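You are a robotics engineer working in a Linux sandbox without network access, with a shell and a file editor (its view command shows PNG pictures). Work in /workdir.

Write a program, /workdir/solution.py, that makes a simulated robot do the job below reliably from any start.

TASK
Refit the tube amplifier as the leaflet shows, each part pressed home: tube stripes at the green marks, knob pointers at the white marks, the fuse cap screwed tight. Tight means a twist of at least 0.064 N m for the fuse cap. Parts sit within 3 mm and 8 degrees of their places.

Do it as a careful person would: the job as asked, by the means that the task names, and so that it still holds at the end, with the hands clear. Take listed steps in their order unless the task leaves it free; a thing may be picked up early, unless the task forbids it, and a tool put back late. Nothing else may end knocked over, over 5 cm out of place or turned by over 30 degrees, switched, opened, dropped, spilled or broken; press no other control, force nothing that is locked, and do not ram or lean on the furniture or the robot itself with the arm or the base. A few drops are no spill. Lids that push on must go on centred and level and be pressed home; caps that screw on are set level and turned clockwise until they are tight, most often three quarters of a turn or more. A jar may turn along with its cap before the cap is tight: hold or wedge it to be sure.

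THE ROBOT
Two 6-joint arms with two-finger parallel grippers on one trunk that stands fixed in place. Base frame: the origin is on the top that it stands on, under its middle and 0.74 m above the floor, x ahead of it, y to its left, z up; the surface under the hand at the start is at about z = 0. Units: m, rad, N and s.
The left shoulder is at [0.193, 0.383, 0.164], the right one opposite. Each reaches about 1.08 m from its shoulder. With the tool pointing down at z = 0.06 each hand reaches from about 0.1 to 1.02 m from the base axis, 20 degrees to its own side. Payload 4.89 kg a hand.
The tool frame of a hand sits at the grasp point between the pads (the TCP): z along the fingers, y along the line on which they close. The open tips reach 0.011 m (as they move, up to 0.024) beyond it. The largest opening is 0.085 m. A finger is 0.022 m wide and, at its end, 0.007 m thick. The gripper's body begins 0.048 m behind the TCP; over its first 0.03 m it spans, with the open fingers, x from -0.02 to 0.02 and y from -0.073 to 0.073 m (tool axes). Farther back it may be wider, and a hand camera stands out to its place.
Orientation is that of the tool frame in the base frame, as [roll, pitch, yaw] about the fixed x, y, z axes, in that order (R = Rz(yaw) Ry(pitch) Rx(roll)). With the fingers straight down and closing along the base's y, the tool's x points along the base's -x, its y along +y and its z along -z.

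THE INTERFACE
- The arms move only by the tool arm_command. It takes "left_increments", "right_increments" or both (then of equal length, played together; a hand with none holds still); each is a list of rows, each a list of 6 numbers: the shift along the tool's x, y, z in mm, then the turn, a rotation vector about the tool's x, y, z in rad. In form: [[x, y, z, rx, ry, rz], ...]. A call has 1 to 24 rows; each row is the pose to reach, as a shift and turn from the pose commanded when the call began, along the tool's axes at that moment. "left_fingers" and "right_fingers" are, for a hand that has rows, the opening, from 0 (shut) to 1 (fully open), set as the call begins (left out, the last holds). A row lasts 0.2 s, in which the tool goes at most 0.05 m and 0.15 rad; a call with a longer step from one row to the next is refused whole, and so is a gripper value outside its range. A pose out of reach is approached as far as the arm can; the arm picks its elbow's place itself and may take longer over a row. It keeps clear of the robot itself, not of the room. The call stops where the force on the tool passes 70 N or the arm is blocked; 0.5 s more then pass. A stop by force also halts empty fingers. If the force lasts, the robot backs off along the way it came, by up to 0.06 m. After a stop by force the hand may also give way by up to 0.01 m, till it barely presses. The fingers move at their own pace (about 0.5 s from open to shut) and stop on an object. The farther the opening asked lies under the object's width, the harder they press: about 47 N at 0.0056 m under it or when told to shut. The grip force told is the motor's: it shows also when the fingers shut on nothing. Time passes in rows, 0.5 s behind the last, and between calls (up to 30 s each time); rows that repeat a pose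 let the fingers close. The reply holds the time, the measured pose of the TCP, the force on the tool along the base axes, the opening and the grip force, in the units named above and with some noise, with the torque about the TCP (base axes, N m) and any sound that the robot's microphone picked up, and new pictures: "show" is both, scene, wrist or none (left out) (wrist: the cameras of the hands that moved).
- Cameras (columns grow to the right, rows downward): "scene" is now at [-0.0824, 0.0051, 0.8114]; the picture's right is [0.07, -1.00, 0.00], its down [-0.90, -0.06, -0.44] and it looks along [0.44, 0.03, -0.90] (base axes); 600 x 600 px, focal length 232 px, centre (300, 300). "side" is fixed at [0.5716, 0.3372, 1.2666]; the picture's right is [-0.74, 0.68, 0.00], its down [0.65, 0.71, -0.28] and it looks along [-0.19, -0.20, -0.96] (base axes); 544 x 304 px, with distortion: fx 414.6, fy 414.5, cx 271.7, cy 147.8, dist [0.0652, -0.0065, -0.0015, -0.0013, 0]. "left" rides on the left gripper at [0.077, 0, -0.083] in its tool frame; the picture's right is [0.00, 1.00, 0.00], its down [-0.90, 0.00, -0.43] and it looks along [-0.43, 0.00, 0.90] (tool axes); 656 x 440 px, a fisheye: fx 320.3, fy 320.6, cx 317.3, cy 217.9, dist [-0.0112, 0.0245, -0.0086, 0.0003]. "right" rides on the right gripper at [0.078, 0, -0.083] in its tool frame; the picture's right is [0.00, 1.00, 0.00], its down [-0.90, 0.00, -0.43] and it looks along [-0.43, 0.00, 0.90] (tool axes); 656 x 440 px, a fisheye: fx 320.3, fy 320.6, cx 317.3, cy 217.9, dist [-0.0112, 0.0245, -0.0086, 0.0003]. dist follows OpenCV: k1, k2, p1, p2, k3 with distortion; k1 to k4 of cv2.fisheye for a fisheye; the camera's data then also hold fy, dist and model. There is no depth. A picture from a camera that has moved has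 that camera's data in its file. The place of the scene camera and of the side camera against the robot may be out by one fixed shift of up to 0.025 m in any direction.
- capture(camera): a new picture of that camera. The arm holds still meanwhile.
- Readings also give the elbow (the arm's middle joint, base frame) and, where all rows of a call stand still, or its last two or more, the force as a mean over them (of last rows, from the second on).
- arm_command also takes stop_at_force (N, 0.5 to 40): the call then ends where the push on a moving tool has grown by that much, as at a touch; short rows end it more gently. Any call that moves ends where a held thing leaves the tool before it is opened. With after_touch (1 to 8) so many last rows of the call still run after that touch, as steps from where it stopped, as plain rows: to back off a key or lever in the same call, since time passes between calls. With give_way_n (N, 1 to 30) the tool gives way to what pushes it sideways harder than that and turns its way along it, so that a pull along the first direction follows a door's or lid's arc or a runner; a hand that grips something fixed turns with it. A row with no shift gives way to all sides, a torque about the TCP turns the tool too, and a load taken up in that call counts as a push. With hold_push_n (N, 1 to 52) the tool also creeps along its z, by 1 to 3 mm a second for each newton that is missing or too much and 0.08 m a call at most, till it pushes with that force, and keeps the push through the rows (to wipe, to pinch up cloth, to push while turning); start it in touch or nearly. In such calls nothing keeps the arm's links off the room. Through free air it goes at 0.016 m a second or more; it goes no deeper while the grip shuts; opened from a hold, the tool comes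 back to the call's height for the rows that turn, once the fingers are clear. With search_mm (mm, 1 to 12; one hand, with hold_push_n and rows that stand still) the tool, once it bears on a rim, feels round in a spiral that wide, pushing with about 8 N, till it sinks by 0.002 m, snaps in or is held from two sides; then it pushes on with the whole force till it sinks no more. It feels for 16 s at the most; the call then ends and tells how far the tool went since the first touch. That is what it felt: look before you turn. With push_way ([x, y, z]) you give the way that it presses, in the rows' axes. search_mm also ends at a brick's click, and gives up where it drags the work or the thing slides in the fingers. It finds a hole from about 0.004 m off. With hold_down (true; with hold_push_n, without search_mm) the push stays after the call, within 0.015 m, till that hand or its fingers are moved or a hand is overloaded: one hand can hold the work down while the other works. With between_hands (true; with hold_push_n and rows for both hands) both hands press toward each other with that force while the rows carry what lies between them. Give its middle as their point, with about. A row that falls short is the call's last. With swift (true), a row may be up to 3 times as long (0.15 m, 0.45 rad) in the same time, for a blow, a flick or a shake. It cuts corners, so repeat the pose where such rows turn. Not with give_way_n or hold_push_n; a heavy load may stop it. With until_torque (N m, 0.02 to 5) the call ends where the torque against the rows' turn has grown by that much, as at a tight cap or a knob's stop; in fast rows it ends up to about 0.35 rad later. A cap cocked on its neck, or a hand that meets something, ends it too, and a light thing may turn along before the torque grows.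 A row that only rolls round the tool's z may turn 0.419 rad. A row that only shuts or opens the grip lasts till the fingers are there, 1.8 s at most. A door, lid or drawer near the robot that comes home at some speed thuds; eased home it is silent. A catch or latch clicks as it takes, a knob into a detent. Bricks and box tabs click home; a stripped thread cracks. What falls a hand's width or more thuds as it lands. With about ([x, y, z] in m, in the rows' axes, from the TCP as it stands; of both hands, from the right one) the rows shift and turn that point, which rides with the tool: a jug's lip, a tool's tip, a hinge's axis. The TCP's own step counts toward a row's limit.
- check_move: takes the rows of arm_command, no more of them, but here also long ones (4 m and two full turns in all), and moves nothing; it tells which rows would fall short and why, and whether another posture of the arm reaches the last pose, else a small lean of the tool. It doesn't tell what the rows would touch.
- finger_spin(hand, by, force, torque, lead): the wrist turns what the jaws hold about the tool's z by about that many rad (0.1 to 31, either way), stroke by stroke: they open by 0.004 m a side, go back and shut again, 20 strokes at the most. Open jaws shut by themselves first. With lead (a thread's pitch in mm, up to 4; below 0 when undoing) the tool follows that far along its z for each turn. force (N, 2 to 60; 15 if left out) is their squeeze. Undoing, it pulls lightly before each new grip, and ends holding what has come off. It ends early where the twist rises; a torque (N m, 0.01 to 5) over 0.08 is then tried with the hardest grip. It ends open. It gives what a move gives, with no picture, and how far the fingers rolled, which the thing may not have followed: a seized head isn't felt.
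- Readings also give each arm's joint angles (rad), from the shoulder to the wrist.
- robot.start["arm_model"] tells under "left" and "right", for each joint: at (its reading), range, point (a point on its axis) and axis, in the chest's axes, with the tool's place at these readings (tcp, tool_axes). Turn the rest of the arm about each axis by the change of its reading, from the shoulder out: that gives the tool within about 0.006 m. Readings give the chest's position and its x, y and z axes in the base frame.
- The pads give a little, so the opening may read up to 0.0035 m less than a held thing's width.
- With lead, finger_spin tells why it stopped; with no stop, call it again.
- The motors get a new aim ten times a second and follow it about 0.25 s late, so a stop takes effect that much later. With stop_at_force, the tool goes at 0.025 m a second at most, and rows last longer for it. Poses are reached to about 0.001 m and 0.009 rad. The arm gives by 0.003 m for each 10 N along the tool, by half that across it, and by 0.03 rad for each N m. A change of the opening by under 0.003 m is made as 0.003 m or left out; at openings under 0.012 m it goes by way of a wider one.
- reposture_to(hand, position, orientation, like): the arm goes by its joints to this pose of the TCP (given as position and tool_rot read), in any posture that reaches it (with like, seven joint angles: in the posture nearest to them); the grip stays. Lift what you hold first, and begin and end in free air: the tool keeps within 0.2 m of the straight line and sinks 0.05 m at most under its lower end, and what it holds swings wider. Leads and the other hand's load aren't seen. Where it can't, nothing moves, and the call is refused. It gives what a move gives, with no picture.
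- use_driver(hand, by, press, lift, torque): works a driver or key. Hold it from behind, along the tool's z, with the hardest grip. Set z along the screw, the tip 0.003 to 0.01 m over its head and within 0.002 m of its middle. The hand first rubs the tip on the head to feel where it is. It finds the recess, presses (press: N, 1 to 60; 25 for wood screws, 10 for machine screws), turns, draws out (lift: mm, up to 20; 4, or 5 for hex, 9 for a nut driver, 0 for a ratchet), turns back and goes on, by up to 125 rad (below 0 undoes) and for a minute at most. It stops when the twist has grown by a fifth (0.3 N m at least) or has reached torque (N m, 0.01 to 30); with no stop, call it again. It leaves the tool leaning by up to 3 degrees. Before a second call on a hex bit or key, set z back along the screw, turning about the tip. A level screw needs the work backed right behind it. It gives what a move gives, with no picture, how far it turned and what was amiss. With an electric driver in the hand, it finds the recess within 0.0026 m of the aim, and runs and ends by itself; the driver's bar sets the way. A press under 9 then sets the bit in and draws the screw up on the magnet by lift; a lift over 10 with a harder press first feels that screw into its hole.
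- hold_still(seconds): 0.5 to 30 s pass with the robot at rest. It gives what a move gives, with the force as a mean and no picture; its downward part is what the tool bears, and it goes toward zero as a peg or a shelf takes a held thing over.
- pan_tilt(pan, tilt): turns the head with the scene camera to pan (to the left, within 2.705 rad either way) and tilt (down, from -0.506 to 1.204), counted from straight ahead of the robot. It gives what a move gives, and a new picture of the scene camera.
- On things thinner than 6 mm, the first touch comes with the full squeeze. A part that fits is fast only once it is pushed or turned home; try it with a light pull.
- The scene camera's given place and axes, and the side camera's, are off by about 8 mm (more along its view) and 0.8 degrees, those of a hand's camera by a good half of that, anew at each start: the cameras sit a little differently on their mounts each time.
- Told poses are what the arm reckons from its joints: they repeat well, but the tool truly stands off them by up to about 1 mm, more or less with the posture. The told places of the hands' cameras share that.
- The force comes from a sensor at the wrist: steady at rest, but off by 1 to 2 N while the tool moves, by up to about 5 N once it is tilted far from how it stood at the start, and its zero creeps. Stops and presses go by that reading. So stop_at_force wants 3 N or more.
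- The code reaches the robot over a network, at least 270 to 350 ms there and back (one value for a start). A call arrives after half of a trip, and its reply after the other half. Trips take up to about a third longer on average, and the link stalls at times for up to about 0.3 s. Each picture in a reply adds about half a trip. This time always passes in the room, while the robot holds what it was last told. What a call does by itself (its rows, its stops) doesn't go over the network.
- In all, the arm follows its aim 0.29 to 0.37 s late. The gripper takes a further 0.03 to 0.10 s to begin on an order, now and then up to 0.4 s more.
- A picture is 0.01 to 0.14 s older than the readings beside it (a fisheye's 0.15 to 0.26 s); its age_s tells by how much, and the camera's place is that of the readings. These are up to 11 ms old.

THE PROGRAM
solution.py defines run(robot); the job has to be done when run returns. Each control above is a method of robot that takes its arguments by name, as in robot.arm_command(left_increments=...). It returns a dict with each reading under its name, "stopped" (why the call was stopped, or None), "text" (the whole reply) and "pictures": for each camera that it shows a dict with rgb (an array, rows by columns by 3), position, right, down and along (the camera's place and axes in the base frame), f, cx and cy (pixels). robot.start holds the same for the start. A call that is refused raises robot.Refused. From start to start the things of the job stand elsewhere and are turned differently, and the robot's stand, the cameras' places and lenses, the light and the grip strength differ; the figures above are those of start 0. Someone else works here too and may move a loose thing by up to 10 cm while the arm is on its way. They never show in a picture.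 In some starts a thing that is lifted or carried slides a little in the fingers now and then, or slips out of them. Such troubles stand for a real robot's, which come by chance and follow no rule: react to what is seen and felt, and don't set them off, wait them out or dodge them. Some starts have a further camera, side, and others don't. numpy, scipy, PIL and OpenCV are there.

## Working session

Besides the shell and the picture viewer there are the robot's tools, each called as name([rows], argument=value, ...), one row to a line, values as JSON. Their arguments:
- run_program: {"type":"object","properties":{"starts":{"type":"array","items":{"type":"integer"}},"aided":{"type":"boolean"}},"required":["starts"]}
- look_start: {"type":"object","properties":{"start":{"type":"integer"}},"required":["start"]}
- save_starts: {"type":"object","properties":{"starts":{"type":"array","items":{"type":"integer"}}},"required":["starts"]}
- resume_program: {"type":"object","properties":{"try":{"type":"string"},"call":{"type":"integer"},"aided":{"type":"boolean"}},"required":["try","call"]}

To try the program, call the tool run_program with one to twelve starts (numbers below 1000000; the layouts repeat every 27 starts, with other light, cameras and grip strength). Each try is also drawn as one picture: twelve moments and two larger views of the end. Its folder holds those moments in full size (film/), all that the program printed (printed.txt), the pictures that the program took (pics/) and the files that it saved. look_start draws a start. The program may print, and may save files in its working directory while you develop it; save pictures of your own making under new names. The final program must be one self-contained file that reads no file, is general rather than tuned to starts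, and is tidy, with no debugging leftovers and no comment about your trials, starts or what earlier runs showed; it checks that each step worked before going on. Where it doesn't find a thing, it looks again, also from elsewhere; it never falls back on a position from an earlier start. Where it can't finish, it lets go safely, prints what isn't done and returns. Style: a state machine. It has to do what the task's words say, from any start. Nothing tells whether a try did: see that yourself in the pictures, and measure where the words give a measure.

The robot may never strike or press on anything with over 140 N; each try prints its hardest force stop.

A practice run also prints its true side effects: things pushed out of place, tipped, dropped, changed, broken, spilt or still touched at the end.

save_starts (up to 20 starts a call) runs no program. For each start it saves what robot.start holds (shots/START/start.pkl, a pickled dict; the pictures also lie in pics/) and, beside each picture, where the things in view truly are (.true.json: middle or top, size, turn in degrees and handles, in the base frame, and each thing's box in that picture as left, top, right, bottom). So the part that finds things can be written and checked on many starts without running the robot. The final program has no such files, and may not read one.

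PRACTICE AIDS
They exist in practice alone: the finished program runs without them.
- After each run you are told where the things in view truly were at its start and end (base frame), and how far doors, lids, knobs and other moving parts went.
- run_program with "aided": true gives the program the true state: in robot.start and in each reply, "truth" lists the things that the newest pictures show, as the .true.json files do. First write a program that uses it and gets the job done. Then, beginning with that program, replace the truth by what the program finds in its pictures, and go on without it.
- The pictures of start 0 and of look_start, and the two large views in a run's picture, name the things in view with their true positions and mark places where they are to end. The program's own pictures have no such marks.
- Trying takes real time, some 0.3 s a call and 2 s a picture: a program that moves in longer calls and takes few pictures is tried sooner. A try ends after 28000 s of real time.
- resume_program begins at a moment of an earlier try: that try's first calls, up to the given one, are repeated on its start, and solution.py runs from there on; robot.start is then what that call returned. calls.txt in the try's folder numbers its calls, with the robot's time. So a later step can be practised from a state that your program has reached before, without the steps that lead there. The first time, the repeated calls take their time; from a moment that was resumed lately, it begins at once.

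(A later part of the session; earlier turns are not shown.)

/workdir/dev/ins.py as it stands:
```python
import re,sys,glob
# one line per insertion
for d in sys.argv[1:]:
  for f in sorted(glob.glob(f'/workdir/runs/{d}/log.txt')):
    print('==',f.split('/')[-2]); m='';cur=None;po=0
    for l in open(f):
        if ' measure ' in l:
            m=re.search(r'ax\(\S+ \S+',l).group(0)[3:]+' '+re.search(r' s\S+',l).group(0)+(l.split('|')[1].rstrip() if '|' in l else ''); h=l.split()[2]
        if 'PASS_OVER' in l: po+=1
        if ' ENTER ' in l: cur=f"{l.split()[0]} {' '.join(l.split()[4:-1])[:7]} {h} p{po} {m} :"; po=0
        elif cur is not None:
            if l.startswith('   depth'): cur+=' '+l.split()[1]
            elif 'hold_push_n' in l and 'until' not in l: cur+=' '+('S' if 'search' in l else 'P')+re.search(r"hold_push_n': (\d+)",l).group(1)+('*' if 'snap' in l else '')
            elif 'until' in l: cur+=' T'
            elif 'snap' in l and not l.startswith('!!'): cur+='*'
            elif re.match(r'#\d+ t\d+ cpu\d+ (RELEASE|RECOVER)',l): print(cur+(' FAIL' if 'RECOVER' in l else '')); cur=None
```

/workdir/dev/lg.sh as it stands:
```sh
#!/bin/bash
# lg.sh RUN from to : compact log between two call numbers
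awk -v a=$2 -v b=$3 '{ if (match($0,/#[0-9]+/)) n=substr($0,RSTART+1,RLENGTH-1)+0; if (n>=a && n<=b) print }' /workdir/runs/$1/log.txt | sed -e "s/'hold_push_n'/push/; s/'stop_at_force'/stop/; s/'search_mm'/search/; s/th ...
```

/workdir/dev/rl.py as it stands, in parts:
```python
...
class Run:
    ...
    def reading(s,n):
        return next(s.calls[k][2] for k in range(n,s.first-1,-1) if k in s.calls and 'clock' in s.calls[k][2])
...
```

View /workdir/v/a.png

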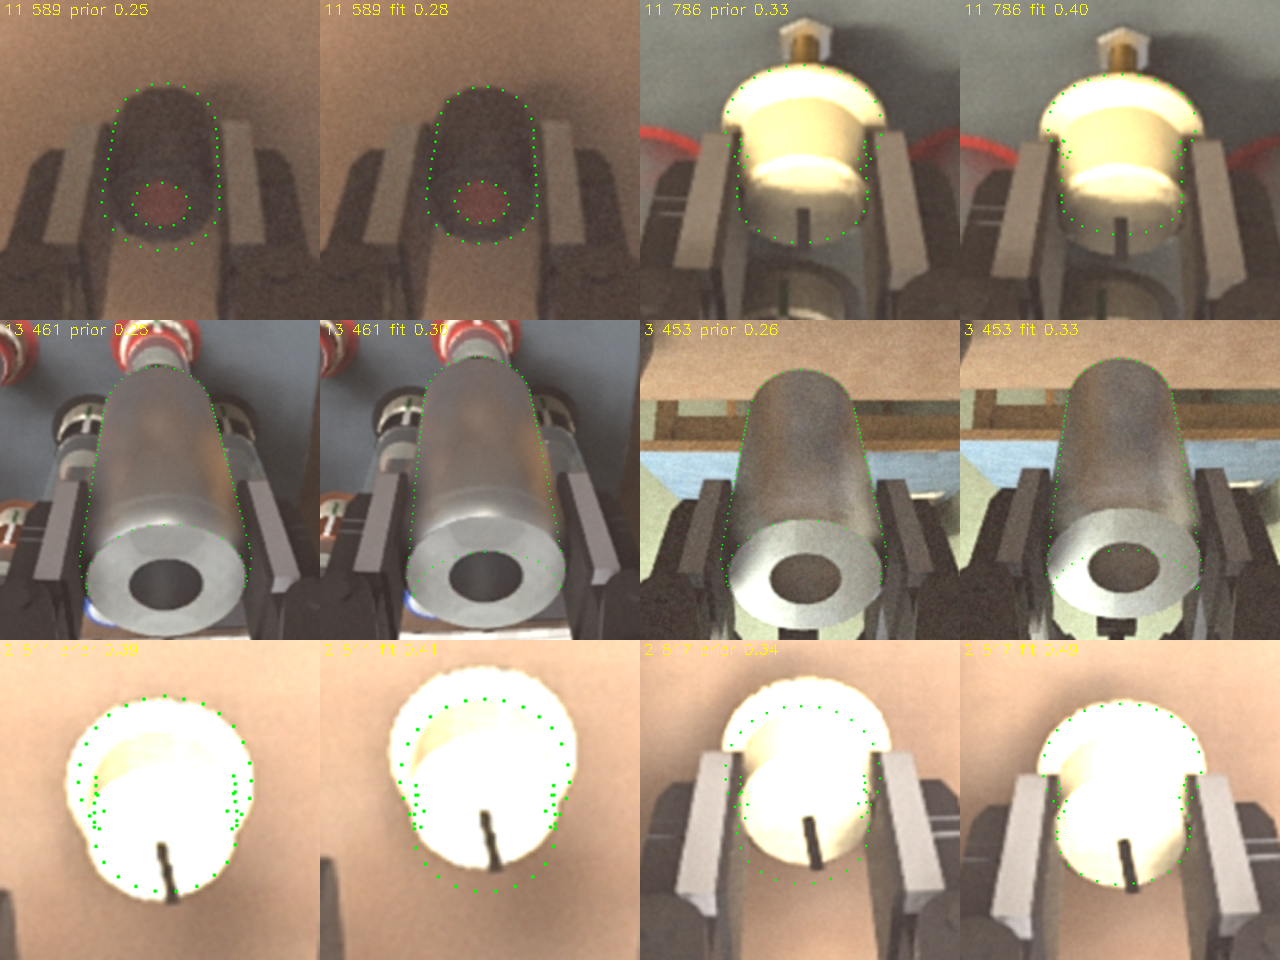

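```bash
cd /workdir/dev && export OMP_NUM_THREADS=1 OPENBLAS_NUM_THREADS=1 && cat > t33.py <<'E'
from rl import *
import sys
R=Run(sys.argv[1]); a,b=int(sys.argv[2]),int(sys.argv[3]); key=sys.argv[4]
for n in range(a,b+1):
    name,kw,rd,pics=R.calls[n]; h='left' if any(k.startswith('left') for k in kw) or kw.get('camera')=='left' else 'right'
    rd2=R.reading(n); p=np.array(rd2[h+'_position'])
    T=[t for t in rd.get('truth',[]) if key in t['name'] and np.linalg.norm(np.array(t['centre'])-p)<0.09]
    T=sorted(T,key=lambda t:np.linalg.norm(np.array(t['centre'])-p))[:1]
    print(n,name[:3],h[0],{k:v for k,v in kw.items() if not k.endswith(('increments','way'))},(p*1000).round(1),np.degrees(rd2[h+'_tool_rot']).round(1),rd2[h+'_ft_force'],rd2[h+'_wrist_torque'],[(t['centre'],t['yaw'],t['tilt']) for t in T])
E
python t33.py 019_start11 760 772 knob; python t33.py 019_start11 386 408 red | cut -c1-220; python ins.py '019_start[02346]' 019_start12 | grep -E 'knob|capac|fuse|==' | cut -c1-130
```

```text
760 cap l {'camera': 'left'} [254.1  91.  115.4] [-179.9    0.3  169.7] [0.2, 0.3, 1.5] [-0.04, 0.05, 0.0] [([0.254, 0.091, 0.094], -92.0, 0)]
761 arm l {'stop_at_force': 8} [256.8  91.4 110.6] [179.6   0.1 170.2] [-0.9, 0.0, 1.3] [-0.01, -0.1, -0.01] [([0.257, 0.092, 0.09], -92.0, 0)]
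762 arm l {'stop_at_force': 5} [256.4  91.2  90.7] [-179.9    0.3  170.2] [-0.2, 1.0, 1.3] [-0.15, -0.02, 0.0] [([0.256, 0.091, 0.07], -92.0, 0)]
763 arm l {'hold_push_n': 25} [256.4  91.1  90.4] [-180.     0.3  170.2] [-5.9, 5.5, 25.9] [0.03, 0.08, 0.0] [([0.256, 0.091, 0.07], -92.0, 0)]
764 arm l {'hold_push_n': 35} [256.9  90.8  88.3] [-179.9    0.4  170.2] [-4.3, 5.2, 29.2] [-0.05, 0.11, 0.0] [([0.256, 0.091, 0.069], -97.0, 0)]
765 arm l {'left_fingers': 0.3423529411764706} [256.8  90.8  88.7] [-179.9    0.3  170.2] [-0.1, 0.4, 1.5] [-0.06, 0.0, 0.0] [([0.256, 0.091, 0.07], -97.0, 0)]
766 arm l {} [255.1  91.6 118.1] [-179.9    0.3  170.2] [0.4, 0.2, 1.0] [-0.04, 0.08, -0.02] [([0.256, 0.091, 0.07], -97.0, 0)]
767 arm l {'left_fingers': 0.0} [255.   91.6 118.6] [-179.8   -0.2  170.2] [-0.1, -0.4, 0.4] [0.04, 0.01, 0.0] [([0.256, 0.091, 0.07], -97.0, 0)]
768 arm l {'stop_at_force': 4} [256.1  91.7 103.4] [-179.9    0.2  170.2] [-0.6, 0.2, 2.2] [-0.03, -0.07, 0.02] [([0.256, 0.091, 0.07], -97.0, 0)]
769 arm l {'hold_push_n': 38} [255.9  91.9 102. ] [-180.     0.1  170.1] [-7.1, 6.8, 34.5] [0.23, 0.31, 0.0] [([0.256, 0.091, 0.069], -97.0, 0)]
770 arm l {} [255.9  91.7 117.4] [-180.     0.1  170.1] [0.2, -0.5, 0.6] [0.06, 0.06, -0.03] [([0.256, 0.091, 0.069], -97.0, 0)]
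771 arm l {} [255.7  91.6 157.5] [-180.     0.1  170.1] [-0.6, -0.6, 0.2] [0.09, -0.07, -0.02] [([0.256, 0.091, 0.069], -97.0, 0)]
772 arm r {} [-417.7 -731.9  370. ] [-179.9   -0.1   19.7] [1.0, 0.1, 0.1] [-0.01, 0.16, 0.02] []
386 arm l {} [ 74.7 176.3  49.6] [179.8 -14.1 136.1] [0.7, -0.7, -0.1] [0.07, 0.1, -0.03] [([0.085, 0.166, 0.034], -135.0, 93)]
387 arm l {} [310.3  37.5 280.8] [179.9  31.8  90.1] [-1.3, 1.6, -0.7] [-0.23, -0.1, 0.12] [([0.309, 0.016, 0.281], 145.0, 47)]
388 arm r {'right_fingers': 0.49656630109670985} [312.2 -39.6 352.5] [-180.    45.2  -90.3] [1.9, -2.4, -4.4] [0.7, 0.11, 0.18] []
389 cap l {'camera': 'left'} [309.9  37.5 280.8] [179.9  31.8  90.1] [-1.3, 2.0, -0.7] [-0.26, -0.11, 0.13] [([0.309, 0.016, 0.28], 145.0, 47)]
390 cap r {'camera': 'right'} [312.2 -39.6 352.5] [-180.    45.2  -90.3] [1.9, -2.4, -4.4] [0.7, 0.11, 0.18] []
391 arm r {'right_fingers': 0.49656630109670985} [310.7 -50.5 343.8] [162.9 -45.5 113.4] [1.7, -1.8, -4.5] [0.66, 0.09, 0.19] []
392 arm r {'right_fingers': 0.49656630109670985} [309.8 -54.  340.6] [-140.3  -31.9   32.6] [1.5, -1.9, -4.5] [0.68, 0.06, 0.15] []
393 arm r {'stop_at_force': 8} [309.   -8.6 301.2] [-140.4  -32.    32.6] [1.2, -2.2, -4.8] [0.73, 0.02, 0.13] [([0.309, 0.016, 0.28], 145.0, 47)]
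394 arm r {'right_fingers': 0.0} [308.7  -8.9 301.7] [-140.3  -32.    32.6] [-0.9, -2.7, -2.8] [0.79, 0.05, 0.15] [([0.31, 0.016, 0.28], 145.0, 48)]
395 arm l {'left_fingers': 0.5317647058823529} [310.   37.3 280.6] [179.8  31.8  89.9] [-1.7, 2.0, -1.0] [-0.31, -0.15, 0.15] [([0.31, 0.016, 0.279], 145.0, 48)]
396 arm l {} [309.4  69.2 331.9] [179.8  31.8  89.8] [-0.3, 0.6, -1.1] [-0.15, 0.0, 0.05] [([0.31, 0.016, 0.279], 145.0, 48)]
397 cap r {'camera': 'right'} [309.   -8.7 301.2] [-140.4  -32.    32.6] [1.3, -2.3, -4.4] [0.71, 0.04, 0.12] [([0.31, 0.016, 0.279], 145.0, 48)]
398 arm l {} [401.1 635.2 401.5] [ 179.8    0.1 -128.3] [0.3, -1.2, 0.1] [0.18, 0.04, -0.02] []
399 arm r {} [333.8  50.1 200.1] [179.5  -8.7 179.9] [0.6, 0.5, 0.0] [-0.07, 0.07, 0.02] [([0.328, 0.051, 0.167], -89.0, 10)]
400 cap r {'camera': 'right'} [333.8  50.1 200.1] [179.5  -8.7 179.9] [0.6, 0.5, 0.0] [-0.07, 0.07, 0.02] [([0.328, 0.051, 0.167], -89.0, 10)]
401 arm r {} [304.4  50.7 171.8] [-179.6    0.2 -173.9] [0.6, -0.1, 0.0] [0.04, 0.08, -0.01] [([0.304, 0.051, 0.138], -82.0, 2)]
402 arm r {'stop_at_force': 8} [304.6  51.3 152.3] [-179.5    0.2 -173.9] [0.3, 0.3, 0.1] [-0.03, 0.04, 0.02] [([0.304, 0.051, 0.119], -82.0, 2)]
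403 cap r {'camera': 'right'} [304.6  51.3 152.3] [-179.5    0.2 -173.9] [0.3, 0.3, 0.1] [-0.03, 0.04, 0.02] [([0.304, 0.051, 0.119], -82.0, 2)]
404 arm r {'stop_at_force': 8} [304.3  50.3 147.6] [ 179.9    0.7 -174.9] [0.4, 0.2, 0.1] [-0.03, 0.07, 0.03] [([0.304, 0.051, 0.114], -83.0, 3)]
405 arm r {'stop_at_force': 5} [304.5  50.9 140.5] [-179.9    0.7 -174.9] [1.0, 0.2, 0.6] [-0.01, 0.12, 0.02] [([0.304, 0.051, 0.107], -83.0, 3)]
406 arm r {'hold_push_n': 14} [304.3  50.8 140.5] [-179.9    0.9 -174.9] [0.1, -2.4, 17.0] [-0.1, 0.12, 0.02] [([0.304, 0.051, 0.107], -83.0, 3)]
407 arm r {'hold_push_n': 14, 'search_mm': 3} [303.9  50.1 126.3] [-179.1    1.1 -174.9] [1.1, -0.2, 0.6] [-0.01, 0.02, 0.02] [([0.304, 0.05, 0.093], -83.0, 0)]
408 arm r {'right_fingers': 0.3988235294117647} [303.9  50.1 126.3] [-179.1    1.1 -174.9] [0.2, 0.1, 0.0] [-0.02, 0.04, 0.02] [([0.304, 0.05, 0.093], -83.0, 0)]
== 019_start0
#110 capacit r p1 -4.5 3.1  s0.63 err(0.5 1.6 -0.2) yaw49.0 tilt0 : 5.7 P25* 11.1
#160 capacit l p1 0.3 7.8  s0.56 err(0.7 -0.0 -0.4) yaw73.0 tilt0 : 3.4 P25 P25 P35* 11.8
#460 fuse ca r p0 9.6 0.9  s0.42 : 7.2 7.2 T T T T T T T T T T T T T T T T T T T T T T T T T T T
#660 knob l p0 -3.8 -0.1  s0.29 : 12.8 P25 P35* 14.1
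#684 knob r p0 -1.8 -1.3  s0.26 err(-0.4 0.4 1.0) yaw-91.0 tilt0 : 12.2 P25 P35* 13.5
#747 knob l p0 2.9 -1.5  s0.37 err(-1.3 -0.1 0.3) yaw-90.0 tilt0 : 3.2 P14 P25 P35* 13.2
== 019_start2
#95 capacit l p1 -2.5 5.3  s0.67 err(-1.0 1.3 -0.6) yaw50.0 tilt0 : 4.6 P25* 11.0
#126 capacit l p1 -3.2 6.5  s0.45 err(0.8 0.3 -0.1) yaw-49.0 tilt0 : 4.2 P25 P35* 12.4
#708 fuse ca r p0 -27.0 -1.7  s0.38 : 8.6 8.6 T T T T T T T T T T T T T T T T T T
#822 knob l p0 -146.7 2.8  s0.38 err(0.8 1.2 -0.6) yaw-93.0 tilt8 : 9.7 P25 P35* 14.5
#841 knob l p0 -2.6 -1.3  s0.34 err(-0.6 1.6 -0.1) yaw-91.0 tilt0 : 12.4 P25 P35* 13.8
#877 knob l p0 1.0 -1.1  s0.33 : 11.9 P25* 13.3
#901 knob l p0 -1.0 -1.3  s0.35 err(-0.2 0.8 0.2) yaw-89.0 tilt0 : 12.2 P25 P35* 13.8
== 019_start3
#96 capacit l p1 12.8 5.9  s0.67 err(0.3 0.0 -0.1) yaw50.0 tilt0 : 6.3 P25* 11.9
#125 capacit l p1 -6.1 -1.8  s0.48 err(0.1 -0.0 -0.5) yaw-49.0 tilt0 : 3.6 P25 P25 P35* 12.1
#507 fuse ca r p0 6.3 0.6  s0.40 : 3.4 3.4 T T T T T T T T T T T T T T T T T T T T T T T T T T
#678 knob r p0 -2.1 -0.9  s0.26 : 12.3 P25 P35* 13.3
#720 knob r p0 -5.0 -0.1  s0.24 err(-0.8 0.3 0.1) yaw-90.0 tilt0 : 10.2 P25* 13.7
#742 knob l p0 -1.3 -0.8  s0.31 err(-0.6 0.6 0.7) yaw-91.0 tilt0 : 12.4 P25 P35* 13.7
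#768 knob l p0 3.9 -0.5  s0.32 err(-0.4 1.0 -0.1) yaw-90.0 tilt0 : 12.4 P25 P35* 14.0
== 019_start4
#95 capacit l p1 2.4 -1.4  s0.67 err(0.4 1.0 -0.2) yaw50.0 tilt0 : 4.1 P25 P35* 12.0
#146 capacit r p1 7.3 3.8  s0.57 err(0.6 -0.2 -0.2) yaw117.0 tilt0 : 5.9 P25* 11.8
#585 fuse ca r p0 11.2 2.0  s0.42 : 7.4 7.4 T T T T T T T T T T T T T T T T T T T T T T T T T T T
#799 knob l p0 -2.5 0.2  s0.32 err(-0.7 0.2 0.2) yaw-91.0 tilt0 : 12.6 P25* 13.7
#821 knob l p0 -8.7 -0.2  s0.33 : 5.7 P25 P35* 13.5
== 019_start6
#128 capacit l p1 -10.2 4.2  s0.66 err(-0.0 1.0 -0.8) yaw50.0 tilt0 : 4.4 P25 P35* 12.4
#183 capacit r p1 1.9 4.2  s0.42 err(0.4 -1.0 0.2) yaw-43.0 tilt1 : 5.1 P25 P35* 11.9
#609 fuse ca r p0 11.9 -0.1  s0.37 : 6.3 6.3 T T T T T T T T T T T T T T T T T T T T T T T T T T T T T T T T
#848 knob l p0 3.6 -0.3  s0.26 err(-0.8 0.4 0.2) yaw-89.0 tilt0 : 2.8 P14 P25* 13.3
#884 knob r p0 -4.1 -0.1  s0.23 : 12.1 P25* 13.5
#935 knob l p0 5.2 -0.5  s0.29 err(0.1 0.5 -0.7) yaw-90.0 tilt0 : 2.5 P14 P25 P35* 14.6
== 019_start12
#98 capacit l p1 -5.6 5.1  s0.68 err(0.5 0.4 -1.2) yaw50.0 tilt0 : 4.4 P25 P35* 12.7
#131 capacit l p1 -3.5 -3.1  s0.51 err(0.8 -0.8 -0.9) yaw-51.0 tilt0 : 3.9 P25 P25* 12.4
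#663 fuse ca l p0 1.9 0.7  s0.41 : 6.7 6.7 T T T T T T T T T T T T T T T T T T T T T T T T T T
#868 knob r p0 -1.7 -0.8  s0.27 err(-1.6 -0.3 -0.3) yaw-90.0 tilt0 : 13.2 P25* 14.2
#888 knob r p0 -4.6 0.0  s0.28 : 1.3 P14 S14* 13.4
#934 knob l p0 -4.1 -0.4  s0.35 err(-0.3 -0.1 -0.3) yaw-90.0 tilt0 : 8.2 P25* 14.0
```

```bash
cd /workdir/dev && export OMP_NUM_THREADS=1 OPENBLAS_NUM_THREADS=1 && ./lg.sh 019_start11 349 404 190; python rl.py 019_start11 90 390 397 403
```

```text
 #349 r {stop: 5} (304.0 132.4 127.5) F[1.4, 0.3, 0.8] Tz0.02 w26.5 ['touch']
 depth 12.4
#349 t910 PRESS red tube 7
 #350 r {push: 25} (304.3 131.8 126.2) F[0.6, -4.7, 23.0] Tz0.04 w26.5 ['heard: snap']
 depth 13.7
#350 t912 RELEASE red tube 7
#352 t916 CHOOSE red tube 8
#352 t916 INSPECT red tube 8 (397.9 241.1 29.9)
 #356 sight l True d(-1.3 3.3 4.5) s0.51 ax-88.1 | err(-0.4 0.4 1.5) yaw140.0 tilt28
 #359 sight l True d(0.4 0.4 -0.1) s0.45 ax-86.3 mark36.0 z0.28 | err(0.1 0.8 1.3) yaw140.0 tilt28
#359 t948 PICK red tube 8
 #362 sight l True d(0.1 -0.3 -0.1) s0.42 ax-87.1 mark34.5 z0.28 | err(0.2 0.5 1.3) yaw140.0 tilt28
#365 t972 ASSESS red tube 8
#365 t972 SET_DOWN red tube 8
#370 t987 CHOOSE red tube 8
#370 t987 INSPECT red tube 8 (85.0 164.0 23.9)
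 #375 sight l True d(-10.8 -4.4 0.1) s0.29 ax-48.1 mark43.6 z0.56 | err(-9.8 -4.4 10.0) yaw-132.0 tilt93
#375 t1012 PICK red tube 8
 #379 sight l True d(9.4 7.5 0.0) s0.33 ax-43.1 mark43.6 z0.56 | err(-0.3 3.1 10.0) yaw-132.0 tilt93
#379 t1022 PICK red tube 8
 #383 sight l True d(-0.1 0.6 0.1) s0.43 ax-43.8 mark43.6 z0.56 | err(-0.4 3.7 10.2) yaw-132.0 tilt93
#386 t1036 ASSESS red tube 8
#386 t1036 PASS_OVER red tube 8
 #390 measure l foot(17.0 -0.5 17.5) d(-4.7 -0.5 6.9) ax(-987.8 -0.5 -155.8) s0.27 mark[ 0.1   0.83 -0.55] world24.8 | err(0.5 -0.3 0.3) yaw145.0 tilt47
#396 t1062 ASSESS red tube 8
 #397 measure r foot(0.8 -0.2 68.9) d(0.3 -0.2 0.6) ax(-3.7 -2.9 -1000.0) s0.37 mark[ 0.99  0.1  -0.  ] world27.3 | err(-0.7 0.9 1.0) yaw145.0 tilt48
#397 t1062 ALIGN red tube 8
 locate n6 d(0.1 0.1 0.0) a0.00
 locate n5 d(-0.1 0.1 0.0) a-0.01
 #403 measure r foot(1.2 -0.0 68.9) d(0.4 0.2 0.0) ax(-11.1 -5.6 -999.9) s0.34 mark[ 1.    0.09 -0.01] world-179.2 | err(0.0 -0.3 0.0) yaw-82.0 tilt2
#403 t1078 ENTER red tube 8
```

View /workdir/v/a.png

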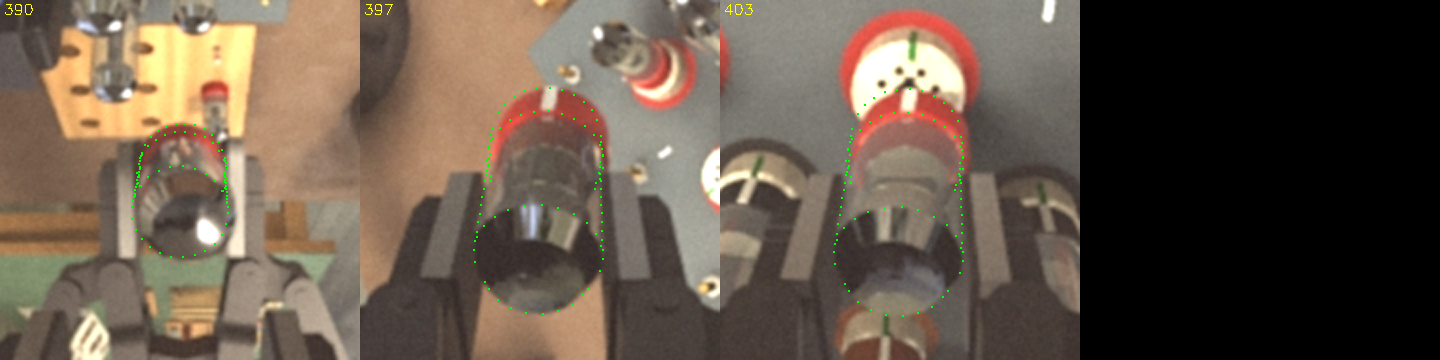

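```bash
cd /workdir && cat src/j_plan.py
```

```text
# ---------------------------------------------------------------- planning

# How far over a part's foot the TCP lies when the part hangs from the fingers, and where they may take it from the side.
TOP_GRIP = {"brown tube": 0.084, "black tube": 0.088, "red tube": 0.068, "capacitor": 0.062, "shield can": 0.077,
            "fuse": 0.0435, "fuse cap": 0.0355, "knob": 0.03}
SIDE_GRIPS = {"brown tube": (25, 45, 70), "black tube": (42, 34, 26, 50, 58, 66, 74, 82), "red tube": (22, 30, 38, 46, 54),
              "capacitor": (16, 10, 22, 30, 38, 46, 52), "shield can": (28, 20, 12, 36, 46, 56, 68)}
MARK_HEADING = {"knob": 0.0, **dict.fromkeys(TUBES, np.pi)}
STRIPE_IN_VIEW = np.radians(50)
SPARES = (16 * MM, 11 * MM, 7 * MM)
RELEASE_SPARE, APPROACH, STAND_OFF = 7 * MM, 0.04, 0.06
ROOMY, TIGHT, DETOUR = 6 * MM, 1.2 * MM, 5.0
MEETING_PLACES = np.array([(0.31, 0.0, 0.31), (0.27, 0.0, 0.33), (0.35, 0.0, 0.35)])
FLOOR = Frame(np.zeros(3), 0.0).box((-1000, -1500, -100), (1500, 1500, -3))
UNSURVEYED = [Frame(np.zeros(3), 0.0).box(*corners) for corners in (((280, -700, 0), (900, 700, 190)), ((610, -700, 0), (900, 700, 280)))]


def cheapest(options, extra_cost):
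    """Of pairs (cost, option), the option that costs least once its extra cost is added, and that total."""
    best, least = None, np.inf
    for cost, option in sorted(options, key=lambda pair: pair[0]):
        if cost >= least:
            break
        total = cost + extra_cost(option)
        if total < least:
            best, least = option, total
    return best, least


def crowding(obstacles, *poses):
    """What it costs to bring a gripper so near to the obstacles; infinite where it would touch them."""
    for pitch, pose in product((20, 7), poses):
        if obstacles.room(pose.points(pitch), TIGHT) < TIGHT:
            return np.inf
    return 3 * (1 - min(obstacles.room(pose.points(7), ROOMY) for pose in poses) / ROOMY) ** 2


def hangs(load):
    """Whether a load points out of the fingers, foot first."""
    return load.axis[2] < -0.9


def mark_in_view(load):
    """Whether the hand's camera sees the mark of a hanging load."""
    return load.mark is not None and (load.kind == "knob" or abs(heading(load.mark)) < STRIPE_IN_VIEW)


def top_grip(hand, part, toward, spare=0.0, tilt=0.0):
    """A grip along a part's axis, with the camera on the side toward this direction."""
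    pose = Pose(hand, part.at(TOP_GRIP[part.kind]), frame_about(-part.axis, toward) @ turn(Y, tilt))
    return replace(pose, opening=grip_width(part.relative(pose)) + spare)


def side_grip(hand, part, way):
    """A grip across a part near its foot, with the fingers pointing this way and the camera beyond the foot."""
    pose = Pose(hand, part.at(SIDE_GRIPS[part.kind][0] * MM), frame_about(way, -part.axis)).backed(6 * MM)
    return replace(pose, opening=grip_width(part.relative(pose)) + SPARES[0])


def carrying(hand, load, part, way):
    """The pose that holds a load where this part is.  The camera of a hanging load, or else the fingers, point this way."""
    axes = frame_about(part.axis, way) @ frame_about(load.axis, X if hangs(load) else Z).T
    return Pose(hand, part.middle - axes @ load.middle, axes, grip_width(load))


def placing(hand, load, foot, angle):
    """The pose that holds a load upright with its foot at this point and its mark, or else the camera, toward this heading."""
    axes = turn(Z, angle) @ frame_about(load.axis, X if load.mark is None else load.mark).T
    return Pose(hand, foot - axes @ load.at(0.0), axes, grip_width(load))


def following(pose, before, after):
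    """A pose that was planned for a part, carried along to where the part is now."""
    swing = Rotation.from_rotvec(np.cross(before.axis, after.axis)).as_matrix()
    return replace(pose, position=after.middle + swing @ (pose.position - before.middle), axes=swing @ pose.axes)


def top_grips(part):
    """Ways to grip a standing part, each with its cost."""
    best = np.pi if part.mark is None else heading(part.mark) + np.pi - MARK_HEADING[part.kind]
    return [(0.4 * abs(off) + 0.4 * rank + 5 * abs(tilt), top_grip(hand, part, level(best + off), spare, tilt))
            for hand, off, (rank, spare), tilt in product(HANDS, np.radians(np.arange(-180, 180, 10)), enumerate(SPARES), (0, 0.17, -0.17, 0.35, -0.35))]


def side_grips(part):
    """Ways to grip a lying part, each with its cost.  The camera is best on the side of the foot."""
    grips = []
    for (order, height), flip, tilt, lean in product(enumerate(SIDE_GRIPS[part.kind]), (0, 1), np.radians([0, 15, -15, 30, -30, 45, -45]),
                                                     np.radians([0, 7, -7, 14, -14])):
        pose = Pose(None, part.at(height * MM), turn(part.axis, lean) @ facing(heading(part.axis) + flip * np.pi, tilt))
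        width = grip_width(part.relative(pose.backed(0.01)))
        for rank, spare in enumerate(SPARES):
            lowest = pose(np.array(list(product((-11 * MM, 11 * MM), (width + spare) / 2 * np.array([-1, 1]) + (-7 * MM, 7 * MM), [finger_reach(width)]))))
            depth = max(6 * MM, (3.2 * MM - lowest[:, 2].min()) / -pose.axes[2, 2])
            if depth < 17.5 * MM:
                cost = 0.1 * order + 0.8 * flip + abs(tilt) + 3 * abs(lean) + 0.4 * rank
                grips += [(cost, replace(pose.backed(depth), hand=hand, opening=width + spare)) for hand in HANDS]
    return grips


def can_take_over(load):
    """Whether a grip from the side leaves the other hand room at the part's top."""
    holder, taker = Pose(None, np.zeros(3), np.eye(3), grip_width(load) + RELEASE_SPARE), top_grip(None, load, Z, SPARES[0])
    return crowding(Obstacles(holder.boxes()), taker, taker.backed(APPROACH)) < 1


class Planner:
    """Chooses poses for the hands that the arms can reach and that keep clear of what is on the bench."""

    def __init__(self, bench):
        self.bench, self.avoided = bench, []
        self.resting = {hand: [Obstacles(link_solids(hand, joints) + poses_at(hand, joints)[0].boxes()) for joints in REST_POSTURES] for hand in HANDS}

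    def avoid(self, pose):
        """Keep away from a pose that did not work out."""
        if pose.joints is not None:
            self.avoided.append(pose)

    def solids(self, leave_out=None):
        if self.bench.rack is None:
            return UNSURVEYED + POST + [FLOOR]
        return self.bench.solids(leave_out) + [FLOOR, self.bench.amplifier.box((450, -1500, 0), (600, 1500, 1500))]

    def obstacles(self, leave_out=None):
        return Obstacles(self.solids(leave_out))

    def clear_rests(self, *poses):
        """The rest postures in which the other arm keeps clear of these poses."""
        hand, joints = poses[0].hand, np.array([pose.joints for pose in poses])
        points = np.array([pose.points(20) for pose in poses])
        return (posture for posture, arm in zip(REST_POSTURES, self.resting[other(hand)])
                if min(arm.room(points, 1.0), arm.link_room(hand, joints, 1.0).min()) > TRAVEL_MARGIN)

    def can_reach(self, obstacles, *poses):
        if any(pose.joints is None for pose in poses):
            return False
        hand, joints = poses[0].hand, np.array([pose.joints for pose in poses])
        return (all(failed.hand != hand or np.abs(joints - failed.joints).max(1).min() > 0.25 for failed in self.avoided)
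                and self_room(hand, joints).min() > SELF_MARGIN / 3 and obstacles.link_room(hand, joints, ROOMY).min() > 0
                and any(True for _ in self.clear_rests(*poses)))

    def cost(self, obstacles, *poses):
        """What it costs to go to these poses of one hand; infinite where it can't."""
        if poses[0].joints is None:
            return np.inf
        cost = crowding(obstacles, *poses)
        if cost == np.inf or not self.can_reach(obstacles, *poses, poses[-1].shifted(0.05 * Z)):
            return np.inf
        hand, joints = poses[0].hand, np.array([pose.joints for pose in poses])
        return cost + max(0.0, 1.5 * (poses[0].position * MIRROR[hand])[1]) + max(0.0, 200 * (SELF_MARGIN - self_room(hand, joints).min()))

    def lifted(self, pose, load):
        """The lowest pose over this one from which the hand can travel."""
        obstacles, points = self.obstacles(), carried_points(pose.opening, load)
        for _ in range(12):
            higher = pose.shifted(0.02 * Z)
            if obstacles.room(pose(points), 1.5 * TRAVEL_MARGIN) > TRAVEL_MARGIN or higher.joints is None:
                break
            pose = higher
        return pose

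    def viewpoint(self, part, angle, tilt, in_sight):
        """A pose from which a camera looks closely at a part, about toward this heading, or None."""
        obstacles, options = self.obstacles(), []
        for hand, off, distance, steeper in product(HANDS, np.radians(np.arange(-180, 180, 20)), (0.18, 0.22, 0.27, 0.33), (0.0, 0.25, 0.5)):
            axes = facing(angle + off, tilt + steeper)
            pose = Pose(hand, part.middle - axes @ (CAMERA_PLACE + distance * CAMERA_AXES[:, 2]), axes)
            options.append((abs(off) + 6 * distance + steeper, pose))
        targets = np.array([part.at(share * part.shape.length) for share in (0.2, 0.5, 0.8)]) + 0.5 * part.shape.radius * Z

        def extra_cost(pose):
            if obstacles.room(pose.points(20), 0.016) < 0.015:
                return np.inf
            return self.cost(obstacles, pose) + 2 * (1 - in_sight(targets, pose(CAMERA_PLACE)).mean())

        return cheapest(options, extra_cost)[0]

    def overview(self, hand, load):
        """A pose from which the camera sees the amplifier's landmarks past the load, or None."""
        obstacles, amplifier, options = self.obstacles(), self.bench.amplifier, []
        side = 0.6 * amplifier.local(self.bench.seat(load.kind, 0.0))[1]
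        for x, off in product((-0.02, 0.03, 0.08), np.radians([0, 25, -25, 50, -50])):
            pose = Pose(hand, amplifier([x, side, 0.2]), facing(amplifier.angle + off, 0.15), grip_width(load))
            options.append((abs(off) + 10 * x, self.lifted(pose, load)))
        return cheapest(options, lambda pose: self.cost(obstacles, pose))[0]

    def grip(self, part, leave_out):
        """The best grip on a loose part, or None, and its cost.  A grip that doesn't lead on to the seat costs a detour."""
        obstacles = self.obstacles(leave_out)

        def extra_cost(pose):
            cost, load = self.cost(obstacles, pose, pose.backed(APPROACH / 2), pose.backed(APPROACH)), part.relative(pose)
            if cost == np.inf or (self.seating(pose.hand, load, obstacles) if hangs(load) else can_take_over(load)):
                return cost
            return cost + DETOUR

        return cheapest(top_grips(part) if part.is_upright else side_grips(part), extra_cost)

    def seating_cost(self, hand, load, angle, obstacles):
        pose = placing(hand, load, self.bench.seat(load.kind, RELEASE_Z[load.kind]), angle).opened(RELEASE_SPARE)
        return self.cost(obstacles, pose, pose.shifted(0.05 * Z))

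    def seating(self, hand, load, obstacles):
        """The headings for placing a load on its seat, or an empty list.  A cap has several, through which it turns clockwise."""
        ahead = self.bench.amplifier.angle
        if load.kind == "fuse cap":
            angles = ahead - np.radians(np.arange(0, 360, 5))
            free = np.tile([self.seating_cost(hand, load, angle, obstacles) < 1.5 for angle in angles], 2)
            runs = ndimage.find_objects(ndimage.label(free)[0])
            longest = max(runs, key=lambda run: min(free[run].sum(), 20) + np.cos(angles[run[0].start % 72] - ahead - np.pi), default=slice(0))
            return list(np.tile(angles, 2)[longest][:24]) if free[longest].sum() > 3 else []
        if load.kind not in MARK_HEADING:
            options = [(0.5 * abs(off), ahead + np.pi + off) for off in np.radians(np.arange(-180, 180, 10))]
        else:
            options = [(0.0, ahead + MARK_HEADING[load.kind])] if mark_in_view(load) else []
        best = cheapest(options, lambda angle: self.seating_cost(hand, load, angle, obstacles))[0]
        return [] if best is None else [best]

    def meeting(self, hand, load):
        """The pose in which a hand holds its load out and the one in which the other hand would take it, or None.

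        The hands form a V: the part slants up toward the one at its top, and the other points down at its side."""
        obstacles, toward = self.obstacles(), MIRROR[hand][1] * (-Y if hangs(load) else Y)
        axis, way = unit(toward + Z), unit(toward - Z)
        for place in MEETING_PLACES:
            part = Part(load.kind, place - load.shape.length / 2 * axis, axis)
            holding = carrying(hand, load, part, way)
            taking = side_grip(other(hand), part, way) if hangs(load) else top_grip(other(hand), part, way, SPARES[0])
            if all(self.can_reach(obstacles, pose, pose.backed(STAND_OFF)) and crowding(obstacles, pose) == 0 for pose in (holding, taking)):
                return holding, taking
        return None

    def taking(self, holder, part, toward):
        """The grip on the top of a part that the holder holds out, with the camera as near to this side as there is room for."""
        obstacles = Obstacles(holder.opened(RELEASE_SPARE).boxes() + link_solids(holder.hand, holder.joints))
        best = top_grip(other(holder.hand), part, toward, SPARES[0])
        options = [(abs(off), best.rolled(off)) for off in np.radians(np.arange(-180, 180, 10))]

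        def extra_cost(pose):
            way = [pose.backed(share * STAND_OFF) for share in (0, 0.5, 1)]
            return crowding(obstacles, *way) if self.can_reach(obstacles, *way) else np.inf

        return cheapest(options, extra_cost)[0]

    def setting_down(self, hand, load):
        """A pose that puts a load in a free hole of the rack or on a bare patch of the table, or None."""
        bench, obstacles, shape = self.bench, self.obstacles(), load.shape
        if hangs(load) and load.kind in RACK_FLOOR:
            places = [(0.0, standing(load.kind, hole, RACK_FLOOR[load.kind]).middle) for hole in bench.free_holes()]
        else:
            points = table_points(0.02, MAP_STEP)[::12, ::12]
            bare = (ndimage.distance_transform_edt(bench.bare & bench.top) * MAP_STEP)[::12, ::12]
            room = np.minimum(Obstacles(bench.solids()).distances(points, 0.12), bare + 0.03)
            height = shape.length / 2 if hangs(load) else shape.support(shape.resting_rise)
            places = [(20 * (0.12 - clear) + 2 * gap(point, (0.35, 0)), at_height(point, height))
                      for point, clear in zip(points.reshape(-1, 3), room.ravel()) if clear > shape.length / 2 + 0.02]
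        options = []
        for (cost, middle), angle, drop in product(sorted(places, key=lambda pair: pair[0])[:150], np.radians(np.arange(-180, 180, 45)), (0, 0.01, 0.025)):
            axis = Z if hangs(load) else turn(np.cross(level(angle), Z), shape.resting_rise) @ level(angle)
            pose = carrying(hand, load, Part(load.kind, middle + drop * Z, axis), -level(angle) if hangs(load) else -Z)
            options.append((cost + 0.1 * abs(angle) + 800 * drop, pose))
        return cheapest(options, lambda pose: self.cost(obstacles, pose.opened(SPARES[0]), pose.opened(SPARES[0]).backed(APPROACH)))[0]

    def nudge(self, part):
        """The first and last pose of shut fingers that push a lying part lengthwise to where it can be gripped, and the part there."""
        obstacles = self.obstacles(part)
        body = np.vstack([solid.skin() for solid in part.solids()])
        for distance, skew, end in product(np.arange(0.02, 0.17, 0.02), np.radians([0, 6, -6, 14, -14, 22, -22]), (-1, 1)):
            way = level(heading(end * part.axis) + skew)
            passed = body + np.linspace(0, distance, 9)[:, None, None] * way
            pushed = replace(part, middle=part.middle + distance * way)
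            if obstacles.room(passed[passed[..., 2] > 2 * MM], MM) < -3 * MM or not read_map(self.bench.top, pushed.middle):
                continue
            behind = at_height(part.middle - (part.shape.length / 2 + 0.019) * way, 8 * MM)
            options = [(2 * abs(lean) + abs(rake), Pose(hand, behind, turn(np.cross(Z, way), rake) @ facing(heading(way) + side, lean), 0.0).backed(finger_reach(0.0)))
                       for hand, side, lean, rake in product(HANDS, (np.pi / 2, -np.pi / 2), np.radians(np.arange(-30, 31, 6)), np.radians([0, -15, -30]))]
            stroke = lambda first: [first.shifted(share * (distance + 0.01) * way) for share in np.linspace(0, 1, 5)]
            first = cheapest(options, lambda pose: self.cost(obstacles, *stroke(pose)))[0]
            if first and self.grip(pushed, part)[0]:
                return first, stroke(first)[-1], pushed
        return None
```

```bash
cd /workdir && cat src/d_camera.py src/g_find.py
```

```text
# ---------------------------------------------------------------- hand cameras

CAMERA_PLACE = np.array([0.0775, 0.0, -0.083])
CAMERA_AXES = Rotation.from_euler("xyz", [-0.4445, 0.0, np.pi / 2]).as_matrix()

# A tint is the logarithm of red over green, blue over green and green, each less that of the bare table.
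# Every colour has its usual tint and the spread around it.
COLOURS = {
    "table": ((0.0, 0.0, -0.1), (0.04, 0.04, 0.55)),
    "wood": ((0.05, -0.2, 0.45), (0.07, 0.07, 0.45)),
    "glass": ((-0.14, 0.11, 0.0), (0.06, 0.06, 0.4)),
    "dome": ((-0.17, 0.12, -0.2), (0.08, 0.09, 0.6)),
    "metal": ((-0.19, 0.15, 0.45), (0.08, 0.08, 0.55)),
    "black": ((-0.09, 0.11, -0.65), (0.08, 0.09, 0.27)),
    "brown": ((0.27, -0.13, -0.25), (0.12, 0.12, 0.4)),
    "red": ((0.75, 0.0, -0.4), (0.25, 0.2, 0.6)),
    "blue": ((-0.42, 0.65, -0.1), (0.17, 0.17, 0.6)),
    "deck": ((-0.23, 0.18, 0.1), (0.06, 0.06, 0.35)),
    "cream": ((-0.15, -0.01, 0.6), (0.06, 0.08, 0.4)),
    "paper": ((-0.2, 0.1, 0.85), (0.07, 0.09, 0.25)),
}


@dataclass
class Camera:
    """What is known of a hand's camera: its shift and turn from the nominal seat, and how it sees the table."""
    mount: np.ndarray = field(default_factory=lambda: np.zeros(6))
    table_tint: np.ndarray = field(default_factory=lambda: np.zeros(3, np.float32))


class View:
    """One picture of a hand's fisheye camera, with the TCP and the convex bodies of the robot that may hide things."""

    def __init__(self, camera, picture, tcp, robot_bodies):
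        self.camera, self.robot_bodies = camera, robot_bodies
        self.rgb = np.asarray(picture["rgb"])
        self.focal = np.array([picture["f"], picture["fy"]])
        self.centre = np.array([picture["cx"], picture["cy"]])
        self.distortion = np.r_[np.asarray(picture["dist"])[::-1], 1.0]
        u, _, vt = np.linalg.svd(np.array([picture["right"], picture["down"], picture["along"]]).T)
        self.tcp, self.tool = tcp, u @ vt @ CAMERA_AXES.T
        self.likenesses = {}
        self.set_mount(camera.mount)

    def set_mount(self, mount):
        self.place = self.tcp + self.tool @ (CAMERA_PLACE + mount[:3])
        self.axes = self.tool @ Rotation.from_rotvec(mount[3:]).as_matrix() @ CAMERA_AXES

    def pixel(self, points):
        local = (points - self.place) @ self.axes
        radius = np.hypot(local[..., 0], local[..., 1]) + 1e-12
        angle = np.arctan2(radius, local[..., 2])
        bent = angle * np.polyval(self.distortion, np.minimum(angle, 1.3) ** 2)
        return local[..., :2] * (bent / radius)[..., None] * self.focal + self.centre

    def ray(self, pixels):
        offset = (np.asarray(pixels, float) - self.centre) / self.focal
        bent = angle = np.linalg.norm(offset, axis=-1) + 1e-12
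        for _ in range(5):
            angle = bent / np.polyval(self.distortion, angle ** 2)
        local = np.concatenate([offset * (np.sin(angle) / bent)[..., None], np.cos(angle)[..., None]], -1)
        return local @ self.axes.T

    def on_level(self, pixels, z):
        rays = self.ray(pixels)
        return self.place + rays * ((z - self.place[2]) / np.minimum(rays[..., 2], -1e-6))[..., None]

    @staticmethod
    def read(image, pixels):
        """The values of an image at these pixels; zero outside it.  An image of bytes holds values from 0 to 1."""
        flat = pixels.astype(np.float32).reshape(-1, 2)
        values = cv2.remap(image, np.resize(flat, (len(flat) // 1024 + 1, 1024, 2)), None, cv2.INTER_LINEAR)
        if image.dtype == np.uint8:
            values = values / np.float32(255)
        return values.reshape(-1, *image.shape[2:])[:len(flat)].reshape(pixels.shape[:-1] + image.shape[2:])

    def sample(self, image, points):
        return self.read(image, self.pixel(points))

    def shows(self, points):
        return self.sample(self.open_pixels, points) > 0.99

    def without(self, mask, bodies):
        """A mask, cleared where these convex bodies appear; each is given by points on it."""
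        mask = mask.copy()
        for points in bodies:
            ahead = points[unit(points - self.place) @ self.axes[:, 2] > 0.2]
            if len(ahead) > 2:
                cv2.fillConvexPoly(mask, cv2.convexHull(np.round(self.pixel(ahead)).astype(np.int32)), 0.0)
        return mask

    @cached_property
    def open_pixels(self):
        """One where the picture shows the room, zero where it shows the robot or the lens's rim."""
        lens = np.zeros(self.rgb.shape[:2], np.uint8)
        cv2.circle(lens, tuple(self.centre.astype(int).tolist()), int(1.02 * self.focal[0]), 255, -1)
        return cv2.erode(self.without(lens, self.robot_bodies), np.ones((3, 3)))

    @cached_property
    def grey(self):
        return self.rgb.mean(2, dtype=np.float32)

    @property
    def raw_tint(self):
        red, green, blue = np.moveaxis(np.log(cv2.GaussianBlur(self.rgb.astype(np.float32), (0, 0), 0.6) + 4), 2, 0)
        return np.dstack([red - green, blue - green, green])

    @cached_property
    def tint(self):
        return self.raw_tint - self.camera.table_tint

    def nearness(self, colour):
        usual, spread = np.array(COLOURS[colour], np.float32)
        return np.exp(-0.5 * (((self.tint - usual) / spread) ** 2).sum(-1))

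    @cached_property
    def ground(self):
        """For each pixel, how near it is to the colour of the table or of the rack."""
        return self.nearness("table") + self.nearness("wood")

    def likeness(self, colour):
        """For each pixel, from 0 to 1, how much more it looks like this colour than like the ground."""
        if colour not in self.likenesses:
            near = self.nearness(colour)
            share = near / (self.ground + 0.08 + (0 if colour in ("table", "wood") else near))
            self.likenesses[colour] = np.rint(255 * share).astype(np.uint8)
        return self.likenesses[colour]


TABLE = Frame(np.zeros(3), 0.0).box((-130, -700, -50), (740, 700, 0))


def table_points(z, step):
    return grid(at_height(TABLE.middle, z), X, Y, TABLE.half[0], TABLE.half[1], step)


def table_tint(views):
    """The commonest brownish tint on the table top."""
    points = table_points(0.0, 0.01)
    tints = np.vstack([view.sample(view.raw_tint, points[view.shows(points)]) for view in views])
    tints = tints[(tints[:, 0] > 0.04) & (tints[:, 1] < -0.02)]
    usual = np.median(tints, 0)
    for _ in range(3):
        usual = np.median(tints[np.abs(tints - usual)[:, :2].max(1) < 0.05], 0)
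    return usual


# ---------------------------------------------------------------- finding things on the table

RACK_Z, RACK_HALF, RACK_PITCH = 0.02, 100, 0.066
LEAFLET_HALF, LEAFLET_DEPTH, LEAFLET_HEIGHT = 211, 150, 275
MAP_STEP = 2 * MM


def summits(values, least, apart, count):
    """The indices of the highest summits of a map, so many pixels apart."""
    values, found = values.astype(np.float32), []
    while len(found) < count and values.max() > least:
        found.append(np.unravel_index(values.argmax(), values.shape))
        cv2.circle(values, (int(found[-1][1]), int(found[-1][0])), int(apart), 0.0, -1)
    return found


class TableMap:
    """What the views show on a level plane over the table, where these solids don't hide it."""

    def __init__(self, views, z, solids=()):
        self.points = table_points(z, MAP_STEP)
        self.sights = []
        for view in views:
            near = np.linalg.norm((self.points - view.place)[..., :2], axis=-1) < 1.2 * (view.place[2] - z)
            pixels = view.pixel(self.points[near])
            seen = view.read(view.without(view.open_pixels, [solid.skin() for solid in solids]), pixels) > 0.99
            near[near] = seen
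            weight = (view.place[2] - z) ** 4 / ((self.points[near] - view.place) ** 2).sum(-1) ** 3
            self.sights.append((view, near, pixels[seen], weight))
        self.colours = {}

    @cached_property
    def covered(self):
        """One where no view sees the ground, zero where some view does or none looks."""
        least = np.full(self.points.shape[:2], 2, np.float32)
        for view, where, pixels, _ in self.sights:
            least[where] = np.minimum(least[where], view.read(cv2.blur(0.15 / (0.15 + view.ground), (3, 3)), pixels))
        return np.where(least > 1.5, 0, least)

    def colour(self, name):
        if name not in self.colours:
            total, weights = np.zeros((2,) + self.points.shape[:2], np.float32)
            for view, where, pixels, weight in self.sights:
                total[where] += weight * view.read(view.likeness(name), pixels)
                weights[where] += weight
            self.colours[name] = total / (weights + 1e-6)
        return self.colours[name]

    def response(self, shape, axis, floor):
        """How well each place would suit a part with this axis: covered under it, bare around it, and of its colours."""
        z = self.points[0, 0, 2] - floor - shape.support(np.arcsin(axis[2]))
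        patch = grid(z * Z, X, Y, *[shape.length / 2 * np.hypot(axis[0], axis[1]) + shape.radius + 10 * MM] * 2, MAP_STEP)
        height = patch @ axis
        inside = np.linalg.norm(patch - height[..., None] * axis, axis=-1) < shape.radius_at(height)
        apart = ndimage.distance_transform_edt(~inside)
        stretch = np.searchsorted(shape.heights, height) - 1
        zones = {name: inside & np.isin(stretch, [k for k, c in enumerate(shape.colours) if c == name])
                 for name in set(shape.colours) - {None, "dome", "mirror"}}
        zones = {name: zone for name, zone in zones.items() if zone.any()}
        solid, ring = sum(zones.values()), (apart > 1) & (apart < 4.5)
        total = cv2.filter2D(self.covered, -1, solid / solid.sum() - ring / ring.sum())
        return total + sum(cv2.filter2D(self.colour(name), -1, zone / zone.sum()) for name, zone in zones.items()) / len(zones)

    def guesses(self, kind, axes, floor, allowed, count):
        """The likeliest poses of a part of this kind, the best first."""
        shape = SHAPES[kind]
        responses = np.array([self.response(shape, axis, floor) for axis in axes])
        indices = summits(responses.max(0) * allowed, 0.4, 1.6 * shape.radius / MAP_STEP, count)
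        return [Part(kind, at_height(self.points[index], floor + shape.support(np.arcsin(axis[2]))), axis)
                for index in indices for axis in [axes[responses[:, index[0], index[1]].argmax()]]]


def cap_guesses(views, allowed, count):
    """The likeliest places of a standing fuse cap: a red dot in a black ring."""
    shape = SHAPES["fuse cap"]
    table = TableMap(views, shape.length)
    radius = np.linalg.norm(grid(np.zeros(3), X, Y, 16 * MM, 16 * MM, MAP_STEP), axis=-1) / MM
    dot, ring, around = (zone / zone.sum() for zone in (radius < 4.5, (radius > 6) & (radius < 10), radius > 10))
    response = cv2.filter2D(table.colour("red"), -1, dot - 2 * around) + 0.5 * cv2.filter2D(table.colour("black"), -1, ring)
    return [Part("fuse cap", at_height(table.points[index], shape.length / 2), Z) for index in summits(response * allowed, 0.3, 10, count)]


def lying_axes(kind, rise):
    angles = np.radians(np.arange(0, 360 if kind in TUBES or rise else 180, 12.0))
    return level(angles) * np.cos(rise) + Z * np.sin(rise)


def find_table(views):
    """Masks of the map: the whole table top, and where it is bare."""
    bare = cv2.blur(np.minimum(TableMap(views, 0.0).colour("table"), 1), (5, 5)) > 0.45
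    patches = ndimage.label(cv2.morphologyEx(bare.astype(np.uint8), cv2.MORPH_OPEN, np.ones((15, 15))))[0]
    sizes = np.bincount(patches.ravel())
    large = (patches > 0) & (sizes[patches] > 0.03 * sizes[1:].max())
    corners = cv2.boxPoints(cv2.minAreaRect(cv2.findNonZero(large.astype(np.uint8))))
    top = cv2.fillConvexPoly(np.zeros(bare.shape, np.uint8), corners.astype(np.int32), 1)
    return cv2.erode(top, np.ones((21, 21))) > 0, bare


def read_map(mask, point):
    column, row = np.round((point - TABLE.middle + TABLE.half)[:2] / MAP_STEP).astype(int)
    return 0 <= row < mask.shape[0] and 0 <= column < mask.shape[1] and mask[row, column]


def find_rack(views):
    table = TableMap(views, RACK_Z)
    wood = cv2.blur(np.minimum(table.colour("wood"), 1), (int(2 * RACK_HALF * MM / MAP_STEP),) * 2, borderType=cv2.BORDER_CONSTANT)
    guess = Frame(at_height(table.points[np.unravel_index(wood.argmax(), wood.shape)], 0.0), 0.0)
    corners = [(x * RACK_HALF, y * RACK_HALF, RACK_Z / MM) for x, y in ((-1, -1), (1, -1), (1, 1), (-1, 1))]
    return fit_plate(views, "wood", corners, guess, 0.015, 0.35)


def find_leaflet(views, amplifier):
    corners = [(0, -LEAFLET_HALF, 0), (0, LEAFLET_HALF, 0), (LEAFLET_DEPTH, LEAFLET_HALF, LEAFLET_HEIGHT),
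               (LEAFLET_DEPTH, -LEAFLET_HALF, LEAFLET_HEIGHT)]
    guesses = [Frame(amplifier([behind, 0, 0]), amplifier.angle) for behind in (0.14, 0.24)]
    return max((fit_plate(views, "paper", corners, guess, 0.05, 0.1) for guess in guesses), key=lambda found: found[1])
```

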